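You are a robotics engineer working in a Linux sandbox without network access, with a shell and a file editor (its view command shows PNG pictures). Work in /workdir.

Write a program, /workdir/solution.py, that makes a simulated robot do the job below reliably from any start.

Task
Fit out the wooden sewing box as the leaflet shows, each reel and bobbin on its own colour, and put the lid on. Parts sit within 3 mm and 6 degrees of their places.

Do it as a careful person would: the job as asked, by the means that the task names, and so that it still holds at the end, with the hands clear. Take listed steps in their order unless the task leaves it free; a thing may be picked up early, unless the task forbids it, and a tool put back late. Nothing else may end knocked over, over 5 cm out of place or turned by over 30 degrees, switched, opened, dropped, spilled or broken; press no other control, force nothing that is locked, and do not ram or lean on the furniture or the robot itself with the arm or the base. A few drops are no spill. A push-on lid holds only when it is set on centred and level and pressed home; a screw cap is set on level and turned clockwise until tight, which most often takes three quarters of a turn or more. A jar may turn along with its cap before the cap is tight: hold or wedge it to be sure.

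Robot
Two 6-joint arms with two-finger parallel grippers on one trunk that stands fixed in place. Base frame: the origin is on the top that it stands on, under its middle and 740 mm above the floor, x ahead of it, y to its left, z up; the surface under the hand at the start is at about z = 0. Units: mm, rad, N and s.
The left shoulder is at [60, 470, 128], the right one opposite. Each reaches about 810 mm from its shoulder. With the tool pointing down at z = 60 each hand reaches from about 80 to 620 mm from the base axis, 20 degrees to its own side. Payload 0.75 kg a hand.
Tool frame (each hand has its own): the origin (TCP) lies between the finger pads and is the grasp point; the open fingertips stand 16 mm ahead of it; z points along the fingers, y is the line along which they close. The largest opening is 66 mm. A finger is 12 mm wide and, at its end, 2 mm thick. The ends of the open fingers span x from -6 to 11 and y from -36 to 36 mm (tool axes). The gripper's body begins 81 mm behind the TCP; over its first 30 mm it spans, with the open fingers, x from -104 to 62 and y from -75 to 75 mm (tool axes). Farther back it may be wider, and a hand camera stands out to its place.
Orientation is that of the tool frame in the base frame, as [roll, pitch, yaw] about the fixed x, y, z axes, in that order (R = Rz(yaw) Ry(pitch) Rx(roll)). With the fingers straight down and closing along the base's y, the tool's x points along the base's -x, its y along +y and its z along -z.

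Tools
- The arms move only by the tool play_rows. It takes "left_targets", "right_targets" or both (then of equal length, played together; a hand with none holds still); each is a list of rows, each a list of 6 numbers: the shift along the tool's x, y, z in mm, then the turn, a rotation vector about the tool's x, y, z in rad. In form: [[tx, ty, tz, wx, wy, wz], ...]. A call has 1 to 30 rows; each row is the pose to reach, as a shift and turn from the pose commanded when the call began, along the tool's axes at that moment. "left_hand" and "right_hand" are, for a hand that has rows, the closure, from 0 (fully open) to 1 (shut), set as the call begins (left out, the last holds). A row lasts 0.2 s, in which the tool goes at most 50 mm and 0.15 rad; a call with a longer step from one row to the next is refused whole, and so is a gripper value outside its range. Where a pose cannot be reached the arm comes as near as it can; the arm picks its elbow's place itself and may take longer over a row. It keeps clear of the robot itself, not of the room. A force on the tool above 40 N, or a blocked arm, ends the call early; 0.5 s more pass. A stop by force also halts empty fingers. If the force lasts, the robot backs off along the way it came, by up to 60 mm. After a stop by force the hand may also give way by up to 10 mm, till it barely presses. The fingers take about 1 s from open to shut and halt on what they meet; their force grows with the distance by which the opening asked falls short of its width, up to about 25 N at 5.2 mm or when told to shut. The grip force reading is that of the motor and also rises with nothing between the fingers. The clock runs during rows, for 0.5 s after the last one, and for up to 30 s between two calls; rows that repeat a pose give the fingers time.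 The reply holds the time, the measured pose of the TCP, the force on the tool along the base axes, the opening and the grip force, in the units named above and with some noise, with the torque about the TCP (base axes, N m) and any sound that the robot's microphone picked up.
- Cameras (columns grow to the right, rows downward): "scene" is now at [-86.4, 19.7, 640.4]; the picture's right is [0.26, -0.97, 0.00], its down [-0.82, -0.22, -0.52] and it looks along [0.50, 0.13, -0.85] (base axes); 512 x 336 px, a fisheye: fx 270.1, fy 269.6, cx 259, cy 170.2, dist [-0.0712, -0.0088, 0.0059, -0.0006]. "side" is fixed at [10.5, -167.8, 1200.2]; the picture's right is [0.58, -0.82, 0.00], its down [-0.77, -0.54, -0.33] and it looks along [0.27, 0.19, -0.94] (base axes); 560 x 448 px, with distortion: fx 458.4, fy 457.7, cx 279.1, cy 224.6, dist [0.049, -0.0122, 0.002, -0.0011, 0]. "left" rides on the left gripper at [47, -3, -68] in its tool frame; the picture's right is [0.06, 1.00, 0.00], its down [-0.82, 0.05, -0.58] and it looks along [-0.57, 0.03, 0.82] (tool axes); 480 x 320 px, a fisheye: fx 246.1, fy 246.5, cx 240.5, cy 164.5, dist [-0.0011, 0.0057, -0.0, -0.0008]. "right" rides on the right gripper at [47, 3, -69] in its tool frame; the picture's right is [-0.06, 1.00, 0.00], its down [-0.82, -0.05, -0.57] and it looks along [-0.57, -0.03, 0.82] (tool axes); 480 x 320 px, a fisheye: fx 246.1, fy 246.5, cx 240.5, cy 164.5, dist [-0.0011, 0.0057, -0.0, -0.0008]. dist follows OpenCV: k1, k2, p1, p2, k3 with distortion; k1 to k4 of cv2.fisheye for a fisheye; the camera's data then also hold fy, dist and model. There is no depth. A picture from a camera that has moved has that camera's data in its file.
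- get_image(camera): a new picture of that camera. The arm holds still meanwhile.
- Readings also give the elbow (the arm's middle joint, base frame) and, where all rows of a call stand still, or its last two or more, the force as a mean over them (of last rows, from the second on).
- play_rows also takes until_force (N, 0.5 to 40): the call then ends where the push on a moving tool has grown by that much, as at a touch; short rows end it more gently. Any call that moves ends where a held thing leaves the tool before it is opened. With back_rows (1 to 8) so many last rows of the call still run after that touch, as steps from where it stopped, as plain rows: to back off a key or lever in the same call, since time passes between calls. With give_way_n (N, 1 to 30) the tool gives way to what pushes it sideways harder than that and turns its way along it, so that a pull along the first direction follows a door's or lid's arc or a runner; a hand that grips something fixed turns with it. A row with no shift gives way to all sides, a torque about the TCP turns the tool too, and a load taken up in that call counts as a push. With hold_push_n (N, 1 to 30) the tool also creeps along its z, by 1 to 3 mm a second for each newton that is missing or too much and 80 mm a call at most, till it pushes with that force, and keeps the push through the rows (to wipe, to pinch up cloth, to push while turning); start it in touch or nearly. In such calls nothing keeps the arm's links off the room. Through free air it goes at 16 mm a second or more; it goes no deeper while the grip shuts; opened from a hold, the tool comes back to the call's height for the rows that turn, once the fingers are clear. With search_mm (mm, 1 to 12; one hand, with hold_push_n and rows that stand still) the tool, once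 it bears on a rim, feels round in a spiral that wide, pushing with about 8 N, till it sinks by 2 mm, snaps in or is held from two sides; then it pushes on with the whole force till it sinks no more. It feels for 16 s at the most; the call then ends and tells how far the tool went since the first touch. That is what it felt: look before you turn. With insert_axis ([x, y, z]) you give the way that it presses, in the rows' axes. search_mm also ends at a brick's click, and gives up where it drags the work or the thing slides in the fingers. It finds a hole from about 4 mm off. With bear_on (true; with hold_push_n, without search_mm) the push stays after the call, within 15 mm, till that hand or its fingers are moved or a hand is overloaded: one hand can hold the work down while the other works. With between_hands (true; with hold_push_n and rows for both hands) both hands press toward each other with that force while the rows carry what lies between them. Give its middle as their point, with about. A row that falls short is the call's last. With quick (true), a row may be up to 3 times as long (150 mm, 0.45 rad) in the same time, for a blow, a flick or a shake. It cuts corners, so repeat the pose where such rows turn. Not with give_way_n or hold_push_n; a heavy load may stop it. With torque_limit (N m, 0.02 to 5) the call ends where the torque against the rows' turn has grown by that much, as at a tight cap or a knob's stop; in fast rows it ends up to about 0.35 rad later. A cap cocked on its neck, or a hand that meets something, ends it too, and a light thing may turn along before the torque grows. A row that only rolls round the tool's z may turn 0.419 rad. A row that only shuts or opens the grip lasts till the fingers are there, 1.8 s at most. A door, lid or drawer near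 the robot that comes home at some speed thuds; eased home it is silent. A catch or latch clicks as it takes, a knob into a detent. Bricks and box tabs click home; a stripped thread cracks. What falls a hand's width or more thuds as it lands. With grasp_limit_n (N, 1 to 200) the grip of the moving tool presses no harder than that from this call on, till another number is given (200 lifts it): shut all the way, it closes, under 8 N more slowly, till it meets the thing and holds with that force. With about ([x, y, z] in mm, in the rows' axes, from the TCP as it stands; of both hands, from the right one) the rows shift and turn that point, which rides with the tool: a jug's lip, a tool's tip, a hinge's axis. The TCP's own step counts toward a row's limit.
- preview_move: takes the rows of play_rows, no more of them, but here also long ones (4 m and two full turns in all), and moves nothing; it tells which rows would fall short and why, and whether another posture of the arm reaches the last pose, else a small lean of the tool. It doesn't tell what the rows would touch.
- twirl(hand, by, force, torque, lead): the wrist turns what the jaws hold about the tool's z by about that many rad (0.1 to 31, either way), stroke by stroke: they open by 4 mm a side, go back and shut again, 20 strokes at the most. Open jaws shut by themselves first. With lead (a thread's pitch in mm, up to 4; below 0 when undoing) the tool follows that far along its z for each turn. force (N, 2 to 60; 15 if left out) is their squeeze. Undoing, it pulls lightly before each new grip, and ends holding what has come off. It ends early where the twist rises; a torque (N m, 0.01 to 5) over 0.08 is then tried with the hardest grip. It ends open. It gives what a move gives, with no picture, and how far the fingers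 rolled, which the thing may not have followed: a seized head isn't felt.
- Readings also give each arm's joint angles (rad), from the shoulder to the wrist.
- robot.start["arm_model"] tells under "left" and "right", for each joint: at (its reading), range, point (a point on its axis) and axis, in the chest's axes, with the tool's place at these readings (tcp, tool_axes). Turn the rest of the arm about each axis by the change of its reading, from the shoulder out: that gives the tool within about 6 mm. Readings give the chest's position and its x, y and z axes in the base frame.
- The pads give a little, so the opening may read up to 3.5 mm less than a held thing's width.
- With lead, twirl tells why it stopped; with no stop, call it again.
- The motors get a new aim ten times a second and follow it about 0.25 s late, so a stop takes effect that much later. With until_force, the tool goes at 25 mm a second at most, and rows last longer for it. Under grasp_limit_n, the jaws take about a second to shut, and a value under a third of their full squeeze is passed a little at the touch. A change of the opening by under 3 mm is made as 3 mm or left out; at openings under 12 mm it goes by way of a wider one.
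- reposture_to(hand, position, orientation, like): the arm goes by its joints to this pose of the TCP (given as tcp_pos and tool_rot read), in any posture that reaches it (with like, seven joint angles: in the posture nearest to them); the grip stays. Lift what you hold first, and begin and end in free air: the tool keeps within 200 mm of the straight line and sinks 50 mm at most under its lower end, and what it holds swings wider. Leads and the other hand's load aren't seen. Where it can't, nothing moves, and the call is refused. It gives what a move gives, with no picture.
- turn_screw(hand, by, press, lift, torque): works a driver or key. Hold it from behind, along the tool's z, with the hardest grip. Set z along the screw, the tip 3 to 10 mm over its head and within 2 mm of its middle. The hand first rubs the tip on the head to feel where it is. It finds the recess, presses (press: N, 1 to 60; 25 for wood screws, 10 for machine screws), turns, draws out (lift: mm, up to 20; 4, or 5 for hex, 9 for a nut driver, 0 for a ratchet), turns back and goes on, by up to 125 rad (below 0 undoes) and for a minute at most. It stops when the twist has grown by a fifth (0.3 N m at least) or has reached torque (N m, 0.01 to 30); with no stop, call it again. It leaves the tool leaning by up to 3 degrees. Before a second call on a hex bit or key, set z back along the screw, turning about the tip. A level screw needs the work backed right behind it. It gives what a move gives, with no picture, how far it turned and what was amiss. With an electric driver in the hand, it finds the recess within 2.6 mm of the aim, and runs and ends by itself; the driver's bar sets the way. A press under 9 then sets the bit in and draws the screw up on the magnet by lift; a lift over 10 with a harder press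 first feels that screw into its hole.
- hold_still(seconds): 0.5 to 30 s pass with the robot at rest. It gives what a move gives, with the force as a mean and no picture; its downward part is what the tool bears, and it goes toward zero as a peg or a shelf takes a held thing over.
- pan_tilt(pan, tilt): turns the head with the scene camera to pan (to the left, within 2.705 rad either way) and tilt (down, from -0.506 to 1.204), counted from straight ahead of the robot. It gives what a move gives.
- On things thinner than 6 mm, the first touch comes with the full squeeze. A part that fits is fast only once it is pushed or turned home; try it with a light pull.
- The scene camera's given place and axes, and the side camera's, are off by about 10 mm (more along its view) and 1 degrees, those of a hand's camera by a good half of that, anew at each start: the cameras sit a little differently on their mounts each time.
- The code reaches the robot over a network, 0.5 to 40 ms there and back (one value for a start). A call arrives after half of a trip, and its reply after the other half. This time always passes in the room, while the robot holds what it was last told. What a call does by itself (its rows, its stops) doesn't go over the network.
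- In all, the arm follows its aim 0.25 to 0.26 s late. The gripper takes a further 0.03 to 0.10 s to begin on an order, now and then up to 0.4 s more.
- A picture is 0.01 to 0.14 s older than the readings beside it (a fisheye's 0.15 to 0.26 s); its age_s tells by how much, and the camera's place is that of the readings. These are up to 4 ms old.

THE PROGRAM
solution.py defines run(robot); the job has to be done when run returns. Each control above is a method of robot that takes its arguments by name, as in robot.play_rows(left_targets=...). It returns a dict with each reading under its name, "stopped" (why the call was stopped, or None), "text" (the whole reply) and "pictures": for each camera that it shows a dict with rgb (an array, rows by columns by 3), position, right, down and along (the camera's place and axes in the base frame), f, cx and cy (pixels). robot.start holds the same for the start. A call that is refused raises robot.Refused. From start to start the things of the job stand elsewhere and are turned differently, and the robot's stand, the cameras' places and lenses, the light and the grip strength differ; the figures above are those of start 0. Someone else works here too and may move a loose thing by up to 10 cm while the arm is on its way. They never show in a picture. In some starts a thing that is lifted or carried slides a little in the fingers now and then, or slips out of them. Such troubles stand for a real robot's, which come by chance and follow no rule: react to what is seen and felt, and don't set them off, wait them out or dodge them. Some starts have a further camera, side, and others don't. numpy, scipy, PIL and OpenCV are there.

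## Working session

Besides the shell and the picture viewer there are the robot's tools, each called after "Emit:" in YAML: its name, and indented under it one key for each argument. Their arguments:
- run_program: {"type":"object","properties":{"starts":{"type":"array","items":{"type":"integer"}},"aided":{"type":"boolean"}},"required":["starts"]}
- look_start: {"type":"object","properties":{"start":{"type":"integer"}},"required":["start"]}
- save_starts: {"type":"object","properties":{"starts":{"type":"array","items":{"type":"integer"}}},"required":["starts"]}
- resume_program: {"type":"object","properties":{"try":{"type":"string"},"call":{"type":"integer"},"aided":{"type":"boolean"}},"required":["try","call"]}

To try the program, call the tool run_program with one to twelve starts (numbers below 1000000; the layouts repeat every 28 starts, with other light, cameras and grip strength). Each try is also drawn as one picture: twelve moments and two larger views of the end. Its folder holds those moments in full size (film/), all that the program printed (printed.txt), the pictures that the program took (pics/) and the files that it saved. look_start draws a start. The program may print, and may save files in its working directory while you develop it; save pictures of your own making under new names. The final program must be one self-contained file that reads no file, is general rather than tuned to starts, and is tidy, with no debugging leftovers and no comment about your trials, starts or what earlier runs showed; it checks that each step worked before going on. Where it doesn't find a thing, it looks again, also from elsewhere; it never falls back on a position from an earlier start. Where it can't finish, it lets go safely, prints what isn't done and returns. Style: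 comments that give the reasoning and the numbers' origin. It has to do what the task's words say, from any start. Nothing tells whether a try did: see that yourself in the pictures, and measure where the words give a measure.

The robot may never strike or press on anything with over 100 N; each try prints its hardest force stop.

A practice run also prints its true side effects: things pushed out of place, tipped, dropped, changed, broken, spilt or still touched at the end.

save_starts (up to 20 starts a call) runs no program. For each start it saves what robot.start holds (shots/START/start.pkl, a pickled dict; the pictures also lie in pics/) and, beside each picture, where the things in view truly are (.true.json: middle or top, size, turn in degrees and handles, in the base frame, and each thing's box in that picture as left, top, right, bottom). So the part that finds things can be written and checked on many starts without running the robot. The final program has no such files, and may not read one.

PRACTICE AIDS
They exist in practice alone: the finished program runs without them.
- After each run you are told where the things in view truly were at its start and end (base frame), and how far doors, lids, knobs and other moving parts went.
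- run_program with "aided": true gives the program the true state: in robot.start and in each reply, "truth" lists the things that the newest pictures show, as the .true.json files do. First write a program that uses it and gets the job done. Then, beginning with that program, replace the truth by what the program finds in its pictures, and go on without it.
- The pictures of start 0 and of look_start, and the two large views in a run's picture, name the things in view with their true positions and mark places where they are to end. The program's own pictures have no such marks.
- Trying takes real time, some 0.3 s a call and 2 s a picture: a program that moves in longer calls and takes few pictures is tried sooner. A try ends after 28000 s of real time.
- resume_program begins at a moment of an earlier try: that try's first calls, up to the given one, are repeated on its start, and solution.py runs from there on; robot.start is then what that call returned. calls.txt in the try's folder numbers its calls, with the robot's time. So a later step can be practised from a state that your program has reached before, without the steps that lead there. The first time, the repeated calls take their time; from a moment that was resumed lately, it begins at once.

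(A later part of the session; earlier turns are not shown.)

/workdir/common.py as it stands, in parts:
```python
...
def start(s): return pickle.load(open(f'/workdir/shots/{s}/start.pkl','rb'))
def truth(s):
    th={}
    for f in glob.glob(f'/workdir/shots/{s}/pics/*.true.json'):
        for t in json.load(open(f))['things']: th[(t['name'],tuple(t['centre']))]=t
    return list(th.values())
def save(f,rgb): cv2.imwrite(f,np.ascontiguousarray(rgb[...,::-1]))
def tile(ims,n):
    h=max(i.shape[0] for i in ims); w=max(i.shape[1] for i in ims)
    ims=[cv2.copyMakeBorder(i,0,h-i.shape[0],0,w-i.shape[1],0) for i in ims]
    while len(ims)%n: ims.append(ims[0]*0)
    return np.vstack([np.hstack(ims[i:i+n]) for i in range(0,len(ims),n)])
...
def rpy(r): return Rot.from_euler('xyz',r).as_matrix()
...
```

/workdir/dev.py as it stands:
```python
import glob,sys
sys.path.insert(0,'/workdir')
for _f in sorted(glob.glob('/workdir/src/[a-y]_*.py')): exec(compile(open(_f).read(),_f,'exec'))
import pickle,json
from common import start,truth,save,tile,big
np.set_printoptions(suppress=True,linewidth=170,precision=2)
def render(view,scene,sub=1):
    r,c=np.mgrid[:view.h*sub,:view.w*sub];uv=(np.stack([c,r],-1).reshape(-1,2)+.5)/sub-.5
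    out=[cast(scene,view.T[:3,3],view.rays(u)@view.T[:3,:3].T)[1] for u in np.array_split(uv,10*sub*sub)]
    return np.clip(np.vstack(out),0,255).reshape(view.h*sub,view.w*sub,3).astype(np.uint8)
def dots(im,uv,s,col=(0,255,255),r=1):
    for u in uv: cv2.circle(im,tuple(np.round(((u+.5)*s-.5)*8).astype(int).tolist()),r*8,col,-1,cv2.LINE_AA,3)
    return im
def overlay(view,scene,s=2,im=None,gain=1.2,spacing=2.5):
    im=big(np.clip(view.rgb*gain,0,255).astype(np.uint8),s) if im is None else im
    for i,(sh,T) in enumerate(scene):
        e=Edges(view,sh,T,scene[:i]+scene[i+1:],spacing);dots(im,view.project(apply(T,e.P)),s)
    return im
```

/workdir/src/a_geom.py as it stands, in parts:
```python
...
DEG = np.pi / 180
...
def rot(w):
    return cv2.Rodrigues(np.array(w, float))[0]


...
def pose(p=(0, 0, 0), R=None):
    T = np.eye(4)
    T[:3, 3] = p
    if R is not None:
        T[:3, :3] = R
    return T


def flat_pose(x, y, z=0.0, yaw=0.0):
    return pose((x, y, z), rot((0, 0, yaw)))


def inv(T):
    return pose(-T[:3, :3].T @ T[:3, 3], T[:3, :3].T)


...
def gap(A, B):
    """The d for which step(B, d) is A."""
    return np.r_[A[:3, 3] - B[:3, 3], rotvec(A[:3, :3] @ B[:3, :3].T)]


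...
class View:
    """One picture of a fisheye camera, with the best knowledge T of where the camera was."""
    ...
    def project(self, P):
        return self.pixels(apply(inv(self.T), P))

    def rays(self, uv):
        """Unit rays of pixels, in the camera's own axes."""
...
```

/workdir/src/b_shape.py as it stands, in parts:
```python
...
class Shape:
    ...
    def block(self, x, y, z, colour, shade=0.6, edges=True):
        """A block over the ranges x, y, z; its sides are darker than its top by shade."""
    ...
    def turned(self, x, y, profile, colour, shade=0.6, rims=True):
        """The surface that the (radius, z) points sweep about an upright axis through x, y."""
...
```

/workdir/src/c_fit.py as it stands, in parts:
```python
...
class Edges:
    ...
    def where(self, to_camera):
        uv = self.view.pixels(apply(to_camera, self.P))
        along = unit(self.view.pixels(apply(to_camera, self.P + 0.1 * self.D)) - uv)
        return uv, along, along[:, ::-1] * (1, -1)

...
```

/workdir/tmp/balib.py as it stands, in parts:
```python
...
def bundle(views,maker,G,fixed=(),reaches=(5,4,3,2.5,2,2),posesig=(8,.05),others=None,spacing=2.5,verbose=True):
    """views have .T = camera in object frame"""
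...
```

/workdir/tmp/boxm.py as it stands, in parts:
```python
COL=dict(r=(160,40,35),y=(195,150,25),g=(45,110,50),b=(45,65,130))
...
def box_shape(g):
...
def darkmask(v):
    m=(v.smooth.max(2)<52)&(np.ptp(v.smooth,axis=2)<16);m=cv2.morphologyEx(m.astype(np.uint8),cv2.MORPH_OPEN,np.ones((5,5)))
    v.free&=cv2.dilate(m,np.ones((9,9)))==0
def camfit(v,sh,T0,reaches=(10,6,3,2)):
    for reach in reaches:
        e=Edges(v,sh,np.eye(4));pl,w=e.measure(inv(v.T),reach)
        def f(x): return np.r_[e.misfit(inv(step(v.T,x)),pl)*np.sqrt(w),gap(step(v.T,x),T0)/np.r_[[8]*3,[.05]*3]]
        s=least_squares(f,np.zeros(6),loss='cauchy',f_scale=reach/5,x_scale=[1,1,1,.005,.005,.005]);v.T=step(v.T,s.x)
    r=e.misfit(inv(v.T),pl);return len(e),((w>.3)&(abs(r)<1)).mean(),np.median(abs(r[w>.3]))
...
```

View /workdir/tmp/a.png

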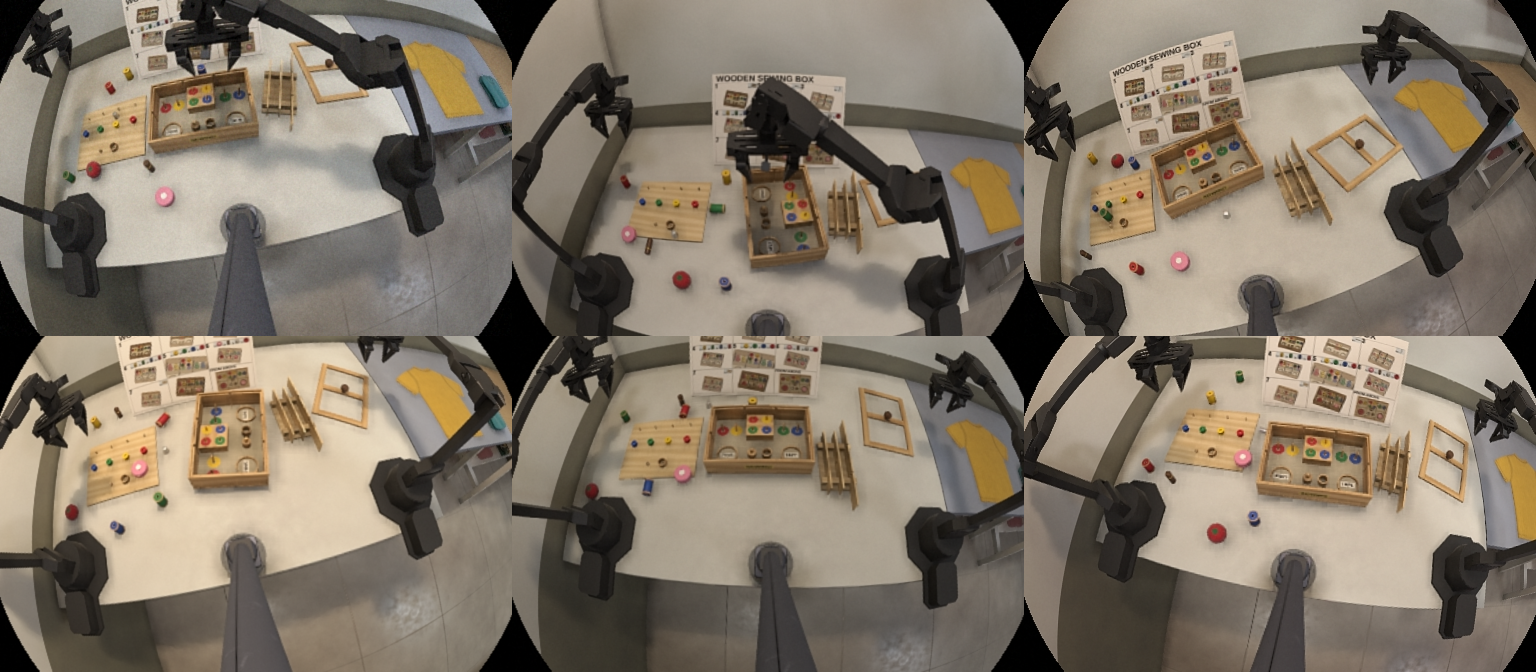

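```bash
cd /workdir && cat > src/d_chain.py <<'E'
# ----------------------------------------------------------------------------------------------
# The arms' geometry (from robot.start["arm_model"] and the task's figures)
# ----------------------------------------------------------------------------------------------
SHOULDER = {"left": np.array([60.0, 470.0, 128.0]), "right": np.array([60.0, -470.0, 128.0])}
ELBOW_OUT, UPPER_ARM, FOREARM, HAND = 59.5, 300.0, 300.0, 199.8
# Of the seven readings the third is idle, and the left arm counts its turns about z the other way.
JOINTS = [0, 1, 3, 4, 5, 6]
SENSE = {"left": np.array([-1, 1, 1, -1, 1, -1]), "right": np.ones(6)}
# The joints' ranges, less 0.08 rad for their offsets and for the lead that the aim needs.
LOWEST = np.array([-2.97, -1.73, 0.30, -2.97, 0.15, -2.97])
HIGHEST = np.array([2.97, 1.14, 3.02, 2.97, 2.12, 2.97])
CAMERA = {"left": pose((47, -3, -68.85), rot((-0.4903, -0.4616, 1.4586))),
          "right": pose((47, 2.9, -68.5), rot((-0.4689, -0.4979, 1.5734)))}


def chain(side, q):
    """The tool's pose, and a point on each joint's axis with that axis."""
    R, p, points, axes = np.eye(3), SHOULDER[side], [], []
    links = ((0, 0, 0), (ELBOW_OUT, 0, UPPER_ARM), (0, 0, FOREARM), (0, 0, 0), (0, 0, 0), (0, 0, HAND))
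    for angle, k, link in zip(q, (2, 1, 1, 2, 1, 2), links):
        points.append(p)
        axes.append(R[:, k])
        R = R @ rot(np.eye(3)[k] * angle)
        p = p + R @ link
    return pose(p, R), np.array(points), np.array(axes)


def jacobian(side, q, point):
    """How a point that rides with the tool shifts, and the tool turns, with each joint."""
    _, points, axes = chain(side, q)
    return np.c_[np.cross(axes, point - points), axes].T


def joints_for(side, T):
    """The elbow-up joint angles for one or many tool poses; NaN where the wrist is out of reach."""
    wrist = T[..., :3, 3] - HAND * T[..., :3, 2] - SHOULDER[side]
    out, high, upper = np.hypot(wrist[..., 0], wrist[..., 1]), wrist[..., 2], np.hypot(ELBOW_OUT, UPPER_ARM)
    cos = (out ** 2 + high ** 2 - upper ** 2 - FOREARM ** 2) / (2 * upper * FOREARM)
    bend, crook = np.arccos(np.where(np.abs(cos) < 1, cos, np.nan)), np.arctan2(ELBOW_OUT, UPPER_ARM)
    waist = np.arctan2(wrist[..., 1], wrist[..., 0])
    shoulder = np.arctan2(out, high) - np.arctan2(FOREARM * np.sin(bend), upper + FOREARM * np.cos(bend)) - crook
    c, s = np.cos(waist)[..., None], np.sin(waist)[..., None]
    x, y, z = c * T[..., 0, :3] + s * T[..., 1, :3], c * T[..., 1, :3] - s * T[..., 0, :3], T[..., 2, :3]
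    c, s = np.cos(shoulder + bend + crook)[..., None], np.sin(shoulder + bend + crook)[..., None]
    x, z = c * x - s * z, s * x + c * z
    return np.stack([waist, shoulder, bend + crook, np.arctan2(y[..., 2], x[..., 2]),
                     np.arccos(np.clip(z[..., 2], -1, 1)), np.arctan2(z[..., 1], -z[..., 0])], -1)


def in_range(q):
    return ((q >= LOWEST) & (q <= HIGHEST)).all(-1)


def pointing(yaw=0.0, tilt=0.0):
    """The tool's axes: the hand camera looks toward yaw, and the fingers swing that way by tilt."""
    return rot((0, 0, yaw)) @ rot((0, np.pi - tilt, 0))


E
cat > tmp/t.py <<'E'
from dev import *
from common import rpy
for f in('runs/008_start0','runs/005_start0'):
  L=pickle.load(open(f+'/log.pkl','rb'))['log'];E=[]
  for e in L:
    s=e['side'];q=np.array(e['o'][s+'_joint angles'])[JOINTS]*SENSE[s];T=pose(e['o'][s+'_tcp_pos'],rpy(e['o'][s+'_tool_rot']))
    Tc=View(e['pic']).T@inv(CAMERA[s])
    E.append(np.r_[gap(chain(s,q)[0],T)[:3],(joints_for(s,T)-q)*1e3,(joints_for(s,Tc)-q)*1e3])
  E=np.array(E);print(E.mean(0));print(E.std(0))
print(pointing(0,0),pointing(0,.3))
print(L[0]['o']['text'])
for s in('left','right'):
  M=[gap(inv(pose(start(k)[s+'_tcp_pos'],rpy(start(k)[s+'_tool_rot'])))@View(start(k)['pictures'][s]).T,CAMERA[s]) for k in range(28)]
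  print(np.mean(M,0)*[1,1,1,1e3,1e3,1e3],np.std(M,0)*[1,1,1,1e3,1e3,1e3])
print([ (start(k)['pictures']['left']['f'],start(k)['pictures']['left']['cx']) for k in range(5)])
E
./py tmp/t.py
```

```text
[-0.06  0.03 -0.06 -0.08 -0.35  0.31 -0.17 -0.7  -0.37 -0.5   0.48 -0.02  0.27 -1.31 -0.8 ]
[0.25 0.2  0.28 0.74 0.83 0.86 1.26 1.   1.48 1.14 1.38 1.42 1.2  1.26 1.93]
[-0.08  0.   -0.09  0.02 -0.05 -0.23  0.3  -0.2  -0.37  0.21  1.04 -1.97  0.32  0.32 -0.2 ]
[0.27 0.25 0.35 0.59 1.52 2.97 1.05 1.87 1.39 0.83 1.01 1.84 1.04 0.96 1.62]
[[-1.  0.  0.]
 [ 0.  1.  0.]
 [-0.  0. -1.]] [[-0.96  0.    0.3 ]
 [ 0.    1.    0.  ]
 [-0.3   0.   -0.96]]
time_s: 47.7
left_tcp_pos: [263.1, 58.7, 131.3]
left_tool_rot: [3.033, 0.086, 2.04]
left_force: [0.8, -0.1, 2.3]
left_mean force: [0.69, -0.79, 3.04]
left_moment: [0.16, 0.11, 0.0]
left_grip_width: 65.9
left_gripper_force: 0.1
left_joint angles: [1.161, 0.316, 0.0, 1.477, -0.119, 1.272, 0.094]
left_elbow: [119.9, 333.1, 395.0]
right_tcp_pos: [395.9, -469.1, 204.2]
right_tool_rot: [-3.14, -0.009, -3.142]
right_force: [0.3, -0.4, -0.1]
right_mean force: [0.56, -0.27, -0.05]
right_moment: [0.0, 0.0, 0.0]
right_grip_width: 65.9
right_gripper_force: 0.1
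right_joint angles: [0.003, -0.068, 0.0, 1.731, -0.002, 1.489, 0.003]
right_elbow: [99.0, -469.8, 431.0]
chest position: [0.0, 0.1, 128.0]
chest axes: [[1.0, 0.0, 0.0], [0.0, 1.0, 0.0], [0.0, 0.0, 1.0]]
head pan, tilt: [0.26, 1.021]
[ 0.13  0.2   0.01 -0.03  0.15  0.82] [0.37 0.45 0.2  1.01 0.77 1.05]
[ 0.02 -0.16 -0.07 -0.28 -0.19  0.64] [0.37 0.35 0.18 1.15 0.97 1.12]
[(246.1, 240.5), (246.1, 240.5), (246.1, 240.5), (246.1, 240.5), (246.1, 240.5)]
```

```bash
cd /workdir && cat > tmp/cal0.py <<'E'
from dev import *
exec(open('tmp/balib.py').read());exec(open('tmp/boxm.py').read())
DQ=dict(left=np.array([8,3.45,-6.73,-15.21,-10.09,1.85])*1e-3*SENSE['left'],right=np.array([14.86,6.57,-5.98,-49.77,22.38,8.24])*1e-3)
dM=dict(left=pose([-2.97,.8,-4.5],rot(np.array([-.31,.07,.09])*DEG)),right=pose([.97,3.01,-5.13],rot(np.array([.27,.26,.27])*DEG)))
def calview(e):
    s=e['side'];v=View(e['pic']);q=joints_for(s,v.T@inv(CAMERA[s]));v.T=chain(s,q+DQ[s])[0]@CAMERA[s]@dM[s];darkmask(v);return v
def crop(v,scene,p,h=56,s=3,sp=2):
    im=overlay(v,scene,s,spacing=sp);uv=(v.project(np.array(p,float))+.5)*s
    return cv2.getRectSubPix(im,(2*h*s,2*h*s),tuple(map(float,uv)))[::-1,::-1]
def tripoint(views,uvs):
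    A=np.zeros((3,3));b=np.zeros(3)
    for v,uv in zip(views,uvs):
        d=v.T[:3,:3]@v.rays(np.array(uv,float));Pm=np.eye(3)-np.outer(d,d);A+=Pm;b+=Pm@v.T[:3,3]
    return np.linalg.solve(A,b)
E
cat > tmp/p1.py <<'E'
exec(open('tmp/cal0.py').read())
L=pickle.load(open('runs/008_start0/log.pkl','rb'))['log']
class O:
    def __init__(s,g): s.__dict__.update(g)
def tu(s,g,prof,col,shade=.6,rims=True): return s.turned(g.x,g.y,[(r,z+g.z) for r,z in prof],col,shade,rims)
def reel(g,c='b'):
    g=O(g);s=Shape();H=g.H
    tu(s,g,[(g.rh,H),(g.rh,0)],DIM);tu(s,g,[(g.rh,H),(g.r1,H)],WOOD);tu(s,g,[(g.r1,H),(g.r2,H)],COL[c])
    tu(s,g,[(g.r2,H),(g.R,H-g.c),(g.R,H-g.f),(g.rt,H-g.f)],WOOD,.7);tu(s,g,[(g.rt,H-g.f),(g.rt,g.f)],COL[c],.5);tu(s,g,[(g.rt,g.f),(g.R,g.f),(g.R,g.c),(g.r2,0)],WOOD,.6)
    return s
def bob(g):
    g=O(g);s=Shape();H=g.H
    tu(s,g,[(g.rh,H),(g.rh,0)],DIM);tu(s,g,[(g.rh,H),(g.R,H),(g.R,H-g.f),(g.rt,H-g.f),(g.rt,g.f),(g.R,g.f),(g.R,0),(g.rh,0)],COL['y'],.55)
    return s
def pin(g):
    g=O(g);s=Shape();zs=[0,3,8,14,21,27,32]
    tu(s,g,[(g.r0,0),(g.r1,3),(g.r2,8),(g.r3,14),(g.r4,21),(g.r5,27),(g.r6,32),(g.rs,g.H)],(140,30,30),.7,False);tu(s,g,[(g.rs,g.H),(0,g.H)],(45,90,45));return s
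def thim(g):
    g=O(g);s=Shape();tu(s,g,[(g.R,0),(g.R,2),(g.r1,3),(g.r2,g.h2),(g.r3,g.H-1),(0,g.H)],(150,138,130),.7);return s
def needle(g):
    g=O(g);s=Shape();B=(85,50,28);tu(s,g,[(0,0),(g.r0,0),(g.R,1.5),(g.R,g.a)],B,.7);tu(s,g,[(g.R,g.a),(g.R2,g.a),(g.R2,g.b)],BRASS,.8);tu(s,g,[(g.R2,g.b),(g.R2,g.h2),(g.r3,g.H-1.5),(0,g.H)],B,.7);return s
def tape(g):
    g=O(g);s=Shape();B=(200,85,105);tu(s,g,[(0,0),(g.r0,0),(g.R,g.a),(g.R,g.b),(g.r1,g.h1),(g.rb,g.h1)],B,.7);tu(s,g,[(g.rb,g.h1),(g.rb,g.H),(0,g.H)],(200,190,170),.6);return s
J=dict(reel=(reel,dict(x=444,y=389,z=8,H=44,rh=3.5,r1=4.5,r2=12,R=14,c=.8,f=3.5,rt=13),()),
 bob=(bob,dict(x=354,y=325,z=15,H=12,rh=2.9,R=10.5,f=1,rt=9.7),()),
 pin=(pin,dict(x=282,y=443,z=8,H=35,r0=12,r1=17,r2=22,r3=24,r4=24,r5=21,r6=15,rs=8),()),
 thim=(thim,dict(x=292,y=556,z=0,H=22,R=10,r1=9,r2=7.5,h2=18,r3=5),()),
 needle=(needle,dict(x=440,y=257,z=8,H=50,r0=7.5,R=8.7,R2=9,a=29,b=32,h2=45,r3=5),()),
 tape=(tape,dict(x=471,y=-34,z=0,H=21,r0=22,R=24.5,a=2,b=17,r1=21,h1=20,rb=8),()))
ims=[]
for n,(mk,g,fx) in J.items():
    V=[calview(e) for e in L if e['tag']==n]
    oth=(lambda j:[(Shape().block((200,470),(230,480),(0,7.5),(200,155,90),edges=False),np.eye(4))]) if n in('bob','pin') else None
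    g=bundle(V,mk,g,[k for k in g if k not in'xyz'],(8,5,3),(.7,.003),oth,1.2,False)
    g=bundle(V,mk,g,fx,(3,2,2,1.5),(.4,.002),oth,1.2,False)
    for v in (V[0],V[2]): ims.append(crop(v,[(mk(g),np.eye(4))],(g['x'],g['y'],g['z']+g['H']/2)))
save('tmp/a.png',tile(ims,4))
E
./py tmp/p1.py
```

```text
{'x': 448.51, 'y': 387.98, 'z': 3.47, 'H': 44.0, 'rh': 3.5, 'r1': 4.5, 'r2': 12.0, 'R': 14.0, 'c': 0.8, 'f': 3.5, 'rt': 13.0}
{'x': 448.48, 'y': 388.07, 'z': 2.7, 'H': 44.64, 'rh': 3.25, 'r1': 4.46, 'r2': 11.39, 'R': 14.09, 'c': 0.59, 'f': 3.07, 'rt': 13.15}
{'x': 358.79, 'y': 323.57, 'z': 6.18, 'H': 12.0, 'rh': 2.9, 'R': 10.5, 'f': 1.0, 'rt': 9.7}
{'x': 358.66, 'y': 323.67, 'z': 6.55, 'H': 12.19, 'rh': 1.58, 'R': 10.2, 'f': 0.9, 'rt': 10.15}
{'x': 284.41, 'y': 441.76, 'z': 5.91, 'H': 35.0, 'r0': 12.0, 'r1': 17.0, 'r2': 22.0, 'r3': 24.0, 'r4': 24.0, 'r5': 21.0, 'r6': 15.0, 'rs': 8.0}
{'x': 284.9, 'y': 441.89, 'z': 6.27, 'H': 33.82, 'r0': 12.0, 'r1': 17.0, 'r2': 23.67, 'r3': 24.15, 'r4': 23.66, 'r5': 21.95, 'r6': 16.69, 'rs': 7.05}
{'x': 295.32, 'y': 554.6, 'z': -2.89, 'H': 22.0, 'R': 10.0, 'r1': 9.0, 'r2': 7.5, 'h2': 18.0, 'r3': 5.0}
{'x': 295.41, 'y': 554.63, 'z': -3.37, 'H': 21.47, 'R': 10.0, 'r1': 9.02, 'r2': 7.47, 'h2': 17.98, 'r3': 6.21}
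{'x': 443.88, 'y': 255.57, 'z': 4.26, 'H': 50.0, 'r0': 7.5, 'R': 8.7, 'R2': 9.0, 'a': 29.0, 'b': 32.0, 'h2': 45.0, 'r3': 5.0}
{'x': 443.64, 'y': 255.58, 'z': 2.25, 'H': 50.82, 'r0': 7.35, 'R': 8.64, 'R2': 8.82, 'a': 31.16, 'b': 36.93, 'h2': 45.87, 'r3': 7.49}
{'x': 467.18, 'y': -37.02, 'z': 0.25, 'H': 21.0, 'r0': 22.0, 'R': 24.5, 'a': 2.0, 'b': 17.0, 'r1': 21.0, 'h1': 20.0, 'rb': 8.0}
{'x': 465.59, 'y': -38.4, 'z': 1.22, 'H': 21.09, 'r0': 21.71, 'R': 23.47, 'a': 1.48, 'b': 17.22, 'r1': 20.84, 'h1': 20.65, 'rb': 7.51}
```

View /workdir/tmp/a.png

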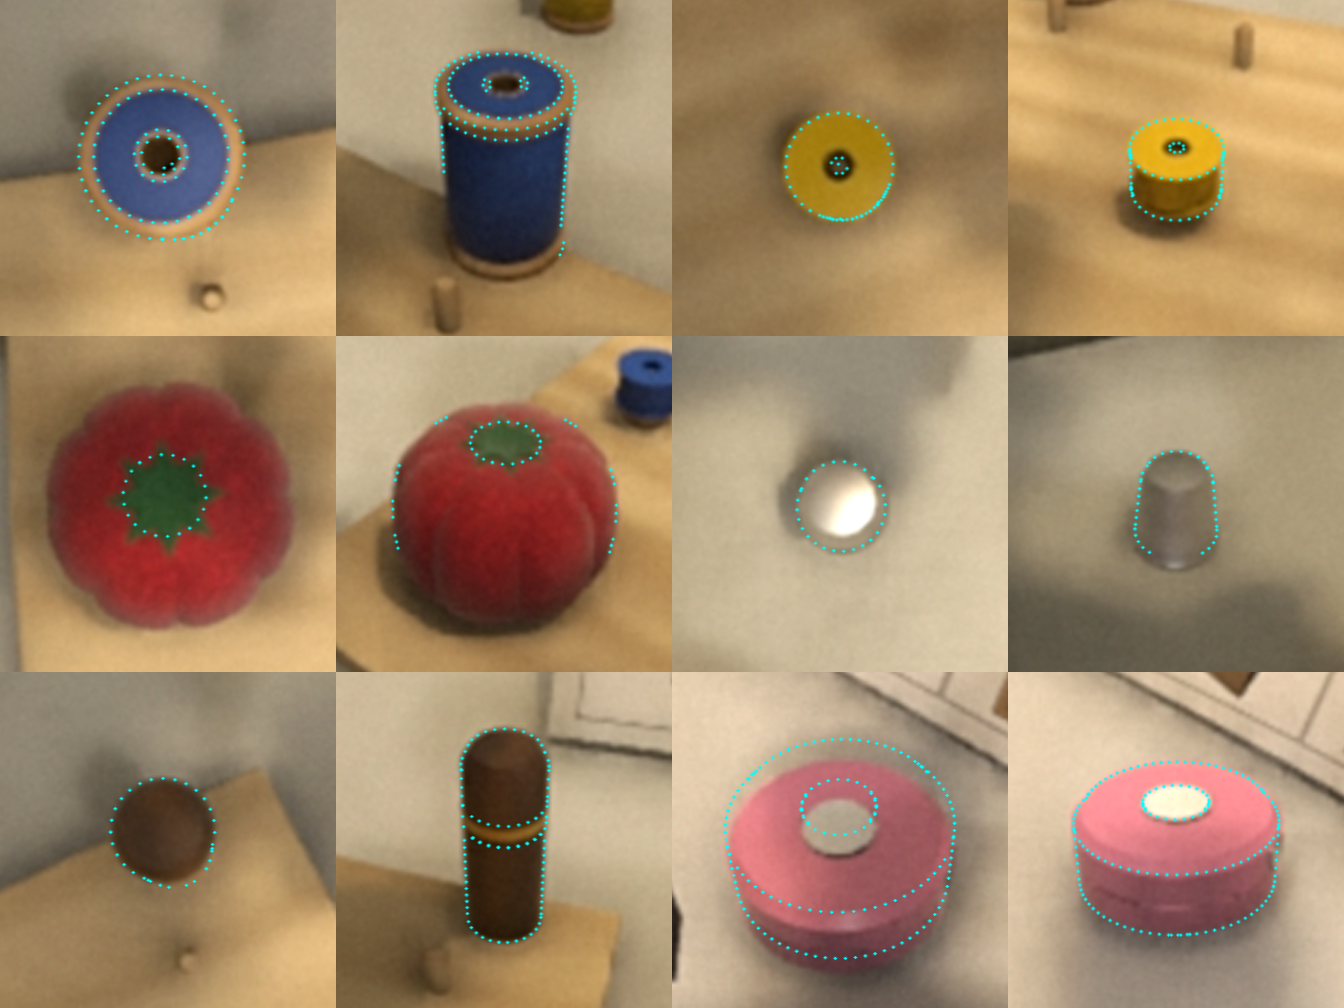

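```bash
cd /workdir && cat > tmp/t.py <<'E'
exec(open('tmp/cal0.py').read())
for t in truth(0): print({k:v for k,v in t.items() if k not in('box','picture_box')})
G,Ts=pickle.load(open('tmp/G.pkl','rb'));print({k:round(v,1) for k,v in G.items()});sh=box_shape(G);TB=flat_pose(238,85,0,-5*DEG)
for run,sel in(('008',lambda L:[e for e in L if e['tag']=='box']),('005',lambda L:L[:52:6])):
  L=pickle.load(open(f'runs/{run}_start0/log.pkl','rb'))['log']
  for e in sel(L):
    v=calview(e);T0=v.T.copy();v.T=inv(TB)@v.T;r=camfit(v,sh,v.T.copy());d=gap(TB@v.T,T0);print(run,e['side'],d[:3],d[3:]/DEG,np.round(r,2))
E
./py tmp/t.py
```

```text
{'name': 'wooden sewing box', 'centre': [238.0, 85.0, 34.0], 'size': [280.0, 192.0, 68.0], 'yaw': -5.0, 'tilt': 0, 'foot_top_z': [0.0, 68.0]}
{'name': 'long divider', 'centre': [296.0, -140.0, 30.0], 'size': [268.0, 4.0, 44.0], 'yaw': -13.0, 'tilt': 0, 'foot_top_z': [8.0, 52.0]}
{'name': 'short divider', 'centre': [303.0, -109.0, 30.0], 'size': [180.0, 4.0, 44.0], 'yaw': -13.0, 'tilt': 0, 'foot_top_z': [8.0, 52.0]}
{'name': 'short divider', 'centre': [310.0, -78.0, 30.0], 'size': [180.0, 4.0, 44.0], 'yaw': -13.0, 'tilt': 0, 'foot_top_z': [8.0, 52.0]}
{'name': 'red cotton reel', 'centre': [151.0, 360.0, 22.0], 'size': [28.0, 28.0, 44.0], 'yaw': -7.0, 'tilt': 0, 'foot_top_z': [0.0, 44.0]}
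{'name': 'red plastic bobbin', 'centre': [354.0, 265.0, 21.0], 'size': [21.0, 21.0, 12.0], 'yaw': -90.0, 'tilt': 0, 'foot_top_z': [15.0, 27.0]}
{'name': 'blue cotton reel', 'centre': [444.0, 389.0, 30.0], 'size': [28.0, 28.0, 44.0], 'yaw': 32.0, 'tilt': 0, 'foot_top_z': [8.0, 52.0]}
{'name': 'blue plastic bobbin', 'centre': [354.0, 445.0, 21.0], 'size': [21.0, 21.0, 12.0], 'yaw': -90.0, 'tilt': 0, 'foot_top_z': [15.0, 27.0]}
{'name': 'green cotton reel', 'centre': [229.0, 552.0, 22.0], 'size': [28.0, 28.0, 44.0], 'yaw': -65.0, 'tilt': 0, 'foot_top_z': [0.0, 44.0]}
{'name': 'green plastic bobbin', 'centre': [354.0, 385.0, 21.0], 'size': [21.0, 21.0, 12.0], 'yaw': -90.0, 'tilt': 0, 'foot_top_z': [15.0, 27.0]}
{'name': 'yellow cotton reel', 'centre': [560.0, 431.0, 22.0], 'size': [28.0, 28.0, 44.0], 'yaw': 176.0, 'tilt': 0, 'foot_top_z': [0.0, 44.0]}
{'name': 'yellow plastic bobbin', 'centre': [354.0, 325.0, 21.0], 'size': [21.0, 21.0, 12.0], 'yaw': -90.0, 'tilt': 0, 'foot_top_z': [15.0, 27.0]}
{'name': 'pincushion', 'centre': [282.0, 443.0, 26.0], 'size': [49.0, 49.0, 35.0], 'yaw': -90.0, 'tilt': 0, 'foot_top_z': [8.0, 43.0]}
{'name': 'round tape measure', 'centre': [471.0, -34.0, 11.0], 'size': [49.0, 49.0, 21.0], 'yaw': 32.0, 'tilt': 0, 'foot_top_z': [0.0, 21.0]}
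{'name': 'silver thimble', 'centre': [292.0, 556.0, 11.0], 'size': [20.0, 20.0, 22.0], 'yaw': -156.0, 'tilt': 0, 'foot_top_z': [0.0, 22.0]}
{'name': 'needle case', 'centre': [440.0, 257.0, 33.0], 'size': [18.0, 18.0, 50.0], 'yaw': 51.0, 'tilt': 0, 'foot_top_z': [8.0, 58.0]}
{'X': 140, 'Y': 96, 'H': np.float64(65.4), 'wx': np.float64(134.7), 'wy': np.float64(90.6), 'lx': np.float64(130.0), 'ly': np.float64(86.0), 'lz': np.float64(59.8), 'fz': np.float64(8.0), 'sl': np.float64(2.1), 'sx': np.float64(44.0), 'sy': np.float64(-0.1), 'rx1': np.float64(108.0), 'rx2': np.float64(68.0), 'ry': np.float64(43.9), 'rr': np.float64(17.1), 'rh': np.float64(5.3), 'pr': np.float64(2.9), 'ph': np.float64(39.8), 'bx': np.float64(37.9), 'by0': np.float64(6.1), 'by1': np.float64(81.8), 'bz': np.float64(35.6), 'ox': np.float64(19.0), 'oy0': np.float64(25.0), 'oy1': np.float64(63.0), 'orr': np.float64(13.7), 'oh': np.float64(4.2), 'qr': np.float64(2.4), 'qh': np.float64(47.9), 'ax': np.float64(-88.0), 'ay': np.float64(-44.0), 'ar0': np.float64(25.4), 'ar1': np.float64(29.1), 'ah': np.float64(16.5), 'tx': np.float64(88.0), 'ty': np.float64(-44.0), 'tr0': np.float64(25.4), 'tr1': np.float64(29.1), 'th': np.float64(16.6), 'nx': np.float64(20.0), 'ny': np.float64(-44.0), 'nr0': np.float64(10.3), 'nr1': np.float64(13.4), 'nh': np.float64(28.1), 'hx': np.float64(-20.1), 'hy': np.float64(-44.0), 'hr': np.float64(11.9), 'hh': np.float64(27.5), 'hr2': np.float64(5.0), 'hh2': np.float64(44.9)}
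008 left [-2.8  -0.36  4.48] [0.01 0.09 0.24] [1278.      0.77    0.24]
008 left [-2.07  0.42  3.41] [0.07 0.17 0.02] [849.     0.84   0.17]
008 left [-2.   -0.15  0.17] [-0.03  0.07  0.23] [995.     0.82   0.17]
008 left [-5.11  1.93  1.84] [-0.05 -0.15 -0.35] [747.     0.82   0.24]
008 left [-4.75  2.81  1.02] [-0.22 -0.21 -0.1 ] [923.     0.77   0.22]
008 left [-3.77  4.25  4.21] [-0.05 -0.16  0.13] [943.     0.85   0.16]
005 left [-2.18  0.86  0.06] [-0.09  0.06  0.24] [1278.      0.87    0.14]
005 left [-1.89  0.92 -0.54] [0.   0.   0.21] [1665.      0.87    0.12]
005 left [-1.67  0.52 -0.23] [-0.04  0.06  0.27] [1628.      0.87    0.14]
005 left [-2.89  0.13 -0.24] [0.06 0.   0.36] [1258.      0.84    0.16]
005 left [-1.4   1.28  0.32] [-0.17  0.04  0.43] [1573.      0.82    0.14]
005 right [ 2.65 -0.25  0.31] [-0.06  0.01  0.55] [1760.      0.89    0.15]
005 right [3.31 1.24 0.3 ] [-0.07 -0.01  0.64] [877.     0.9    0.19]
005 right [3.17 0.02 0.27] [0.02 0.07 0.58] [1438.      0.88    0.14]
005 right [2.3  0.19 0.27] [-0.04  0.07  0.6 ] [1725.      0.85    0.12]
```

```bash
cd /workdir && cat > tmp/t.py <<'E'
exec(open('tmp/cal0.py').read())
G,Ts=pickle.load(open('tmp/G.pkl','rb'));sh=box_shape(G);TB=flat_pose(238,85,0,-5*DEG)
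L=pickle.load(open(f'runs/008_start0/log.pkl','rb'))['log'];ims=[]
for e in [e for e in L if e['tag']=='box']:
    v=calview(e);T0=v.T.copy();v.T=inv(TB)@v.T;r=camfit(v,sh,v.T.copy(),(10,10,6,6,3,2,2));d=gap(TB@v.T,T0);print(e['side'],d[:3],d[3:]/DEG,np.round(r,2),joints_for('left',T0@inv(CAMERA['left'])),e['o']['left_force'],e['o']['stopped'])
    ims.append(overlay(v,[(sh,np.eye(4))],2)[:480])
save('tmp/a.png',tile([ims[0],ims[1]],1))
L=pickle.load(open(f'runs/005_start0/log.pkl','rb'))['log']
Q=np.array([joints_for('left',View(e['pic']).T@inv(CAMERA['left'])) for e in L[:26]]);print(Q.min(0),Q.max(0));print(np.array([View(e['pic']).T[2,3] for e in L[:26]]))
E
./py tmp/t.py
```

```text
left [-2.8  -0.36  4.49] [0.01 0.09 0.24] [1277.      0.77    0.25] [-1.22  0.17  1.83  0.13  1.36  0.4 ] [1.2, -1.4, 3.1] None
left [-2.09  0.43  3.4 ] [0.07 0.16 0.02] [848.     0.83   0.17] [-1.23  0.19  1.78 -0.19  0.81  0.53] [0.0, -1.2, 3.0] None
left [-2.01 -0.16  0.17] [-0.02  0.07  0.23] [995.     0.82   0.17] [-1.35  0.19  1.68 -0.02  1.14  0.54] [-1.2, 7.6, -1.4] None
left [-5.11  1.93  1.84] [-0.05 -0.15 -0.35] [747.     0.82   0.23] [-0.71 -0.02  2.34 -1.21  0.35  1.19] [1.7, 3.4, 4.9] None
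left [-4.75  2.82  1.02] [-0.22 -0.21 -0.1 ] [922.     0.77   0.22] [-0.76 -0.06  2.39 -1.31  0.5   1.61] [1.2, 0.8, 2.5] None
left [-3.77  4.25  4.22] [-0.05 -0.16  0.13] [943.     0.85   0.17] [-0.88  0.06  2.05 -0.8   0.55  0.98] [1.1, -0.9, 3.0] None
[-1.31  0.02  0.52 -0.25  1.19 -2.64] [-0.94  0.72  1.85  0.38  2.03  2.38]
[194.9 275.2 276.2 243.2 269.4 295.7 214.1 287.2 256.  252.8 263.7 263.7 208.7 294.  244.7 309.5 258.5 279.  209.2 306.7 273.9 274.9 262.3 200.4 299.5 207.2]
```

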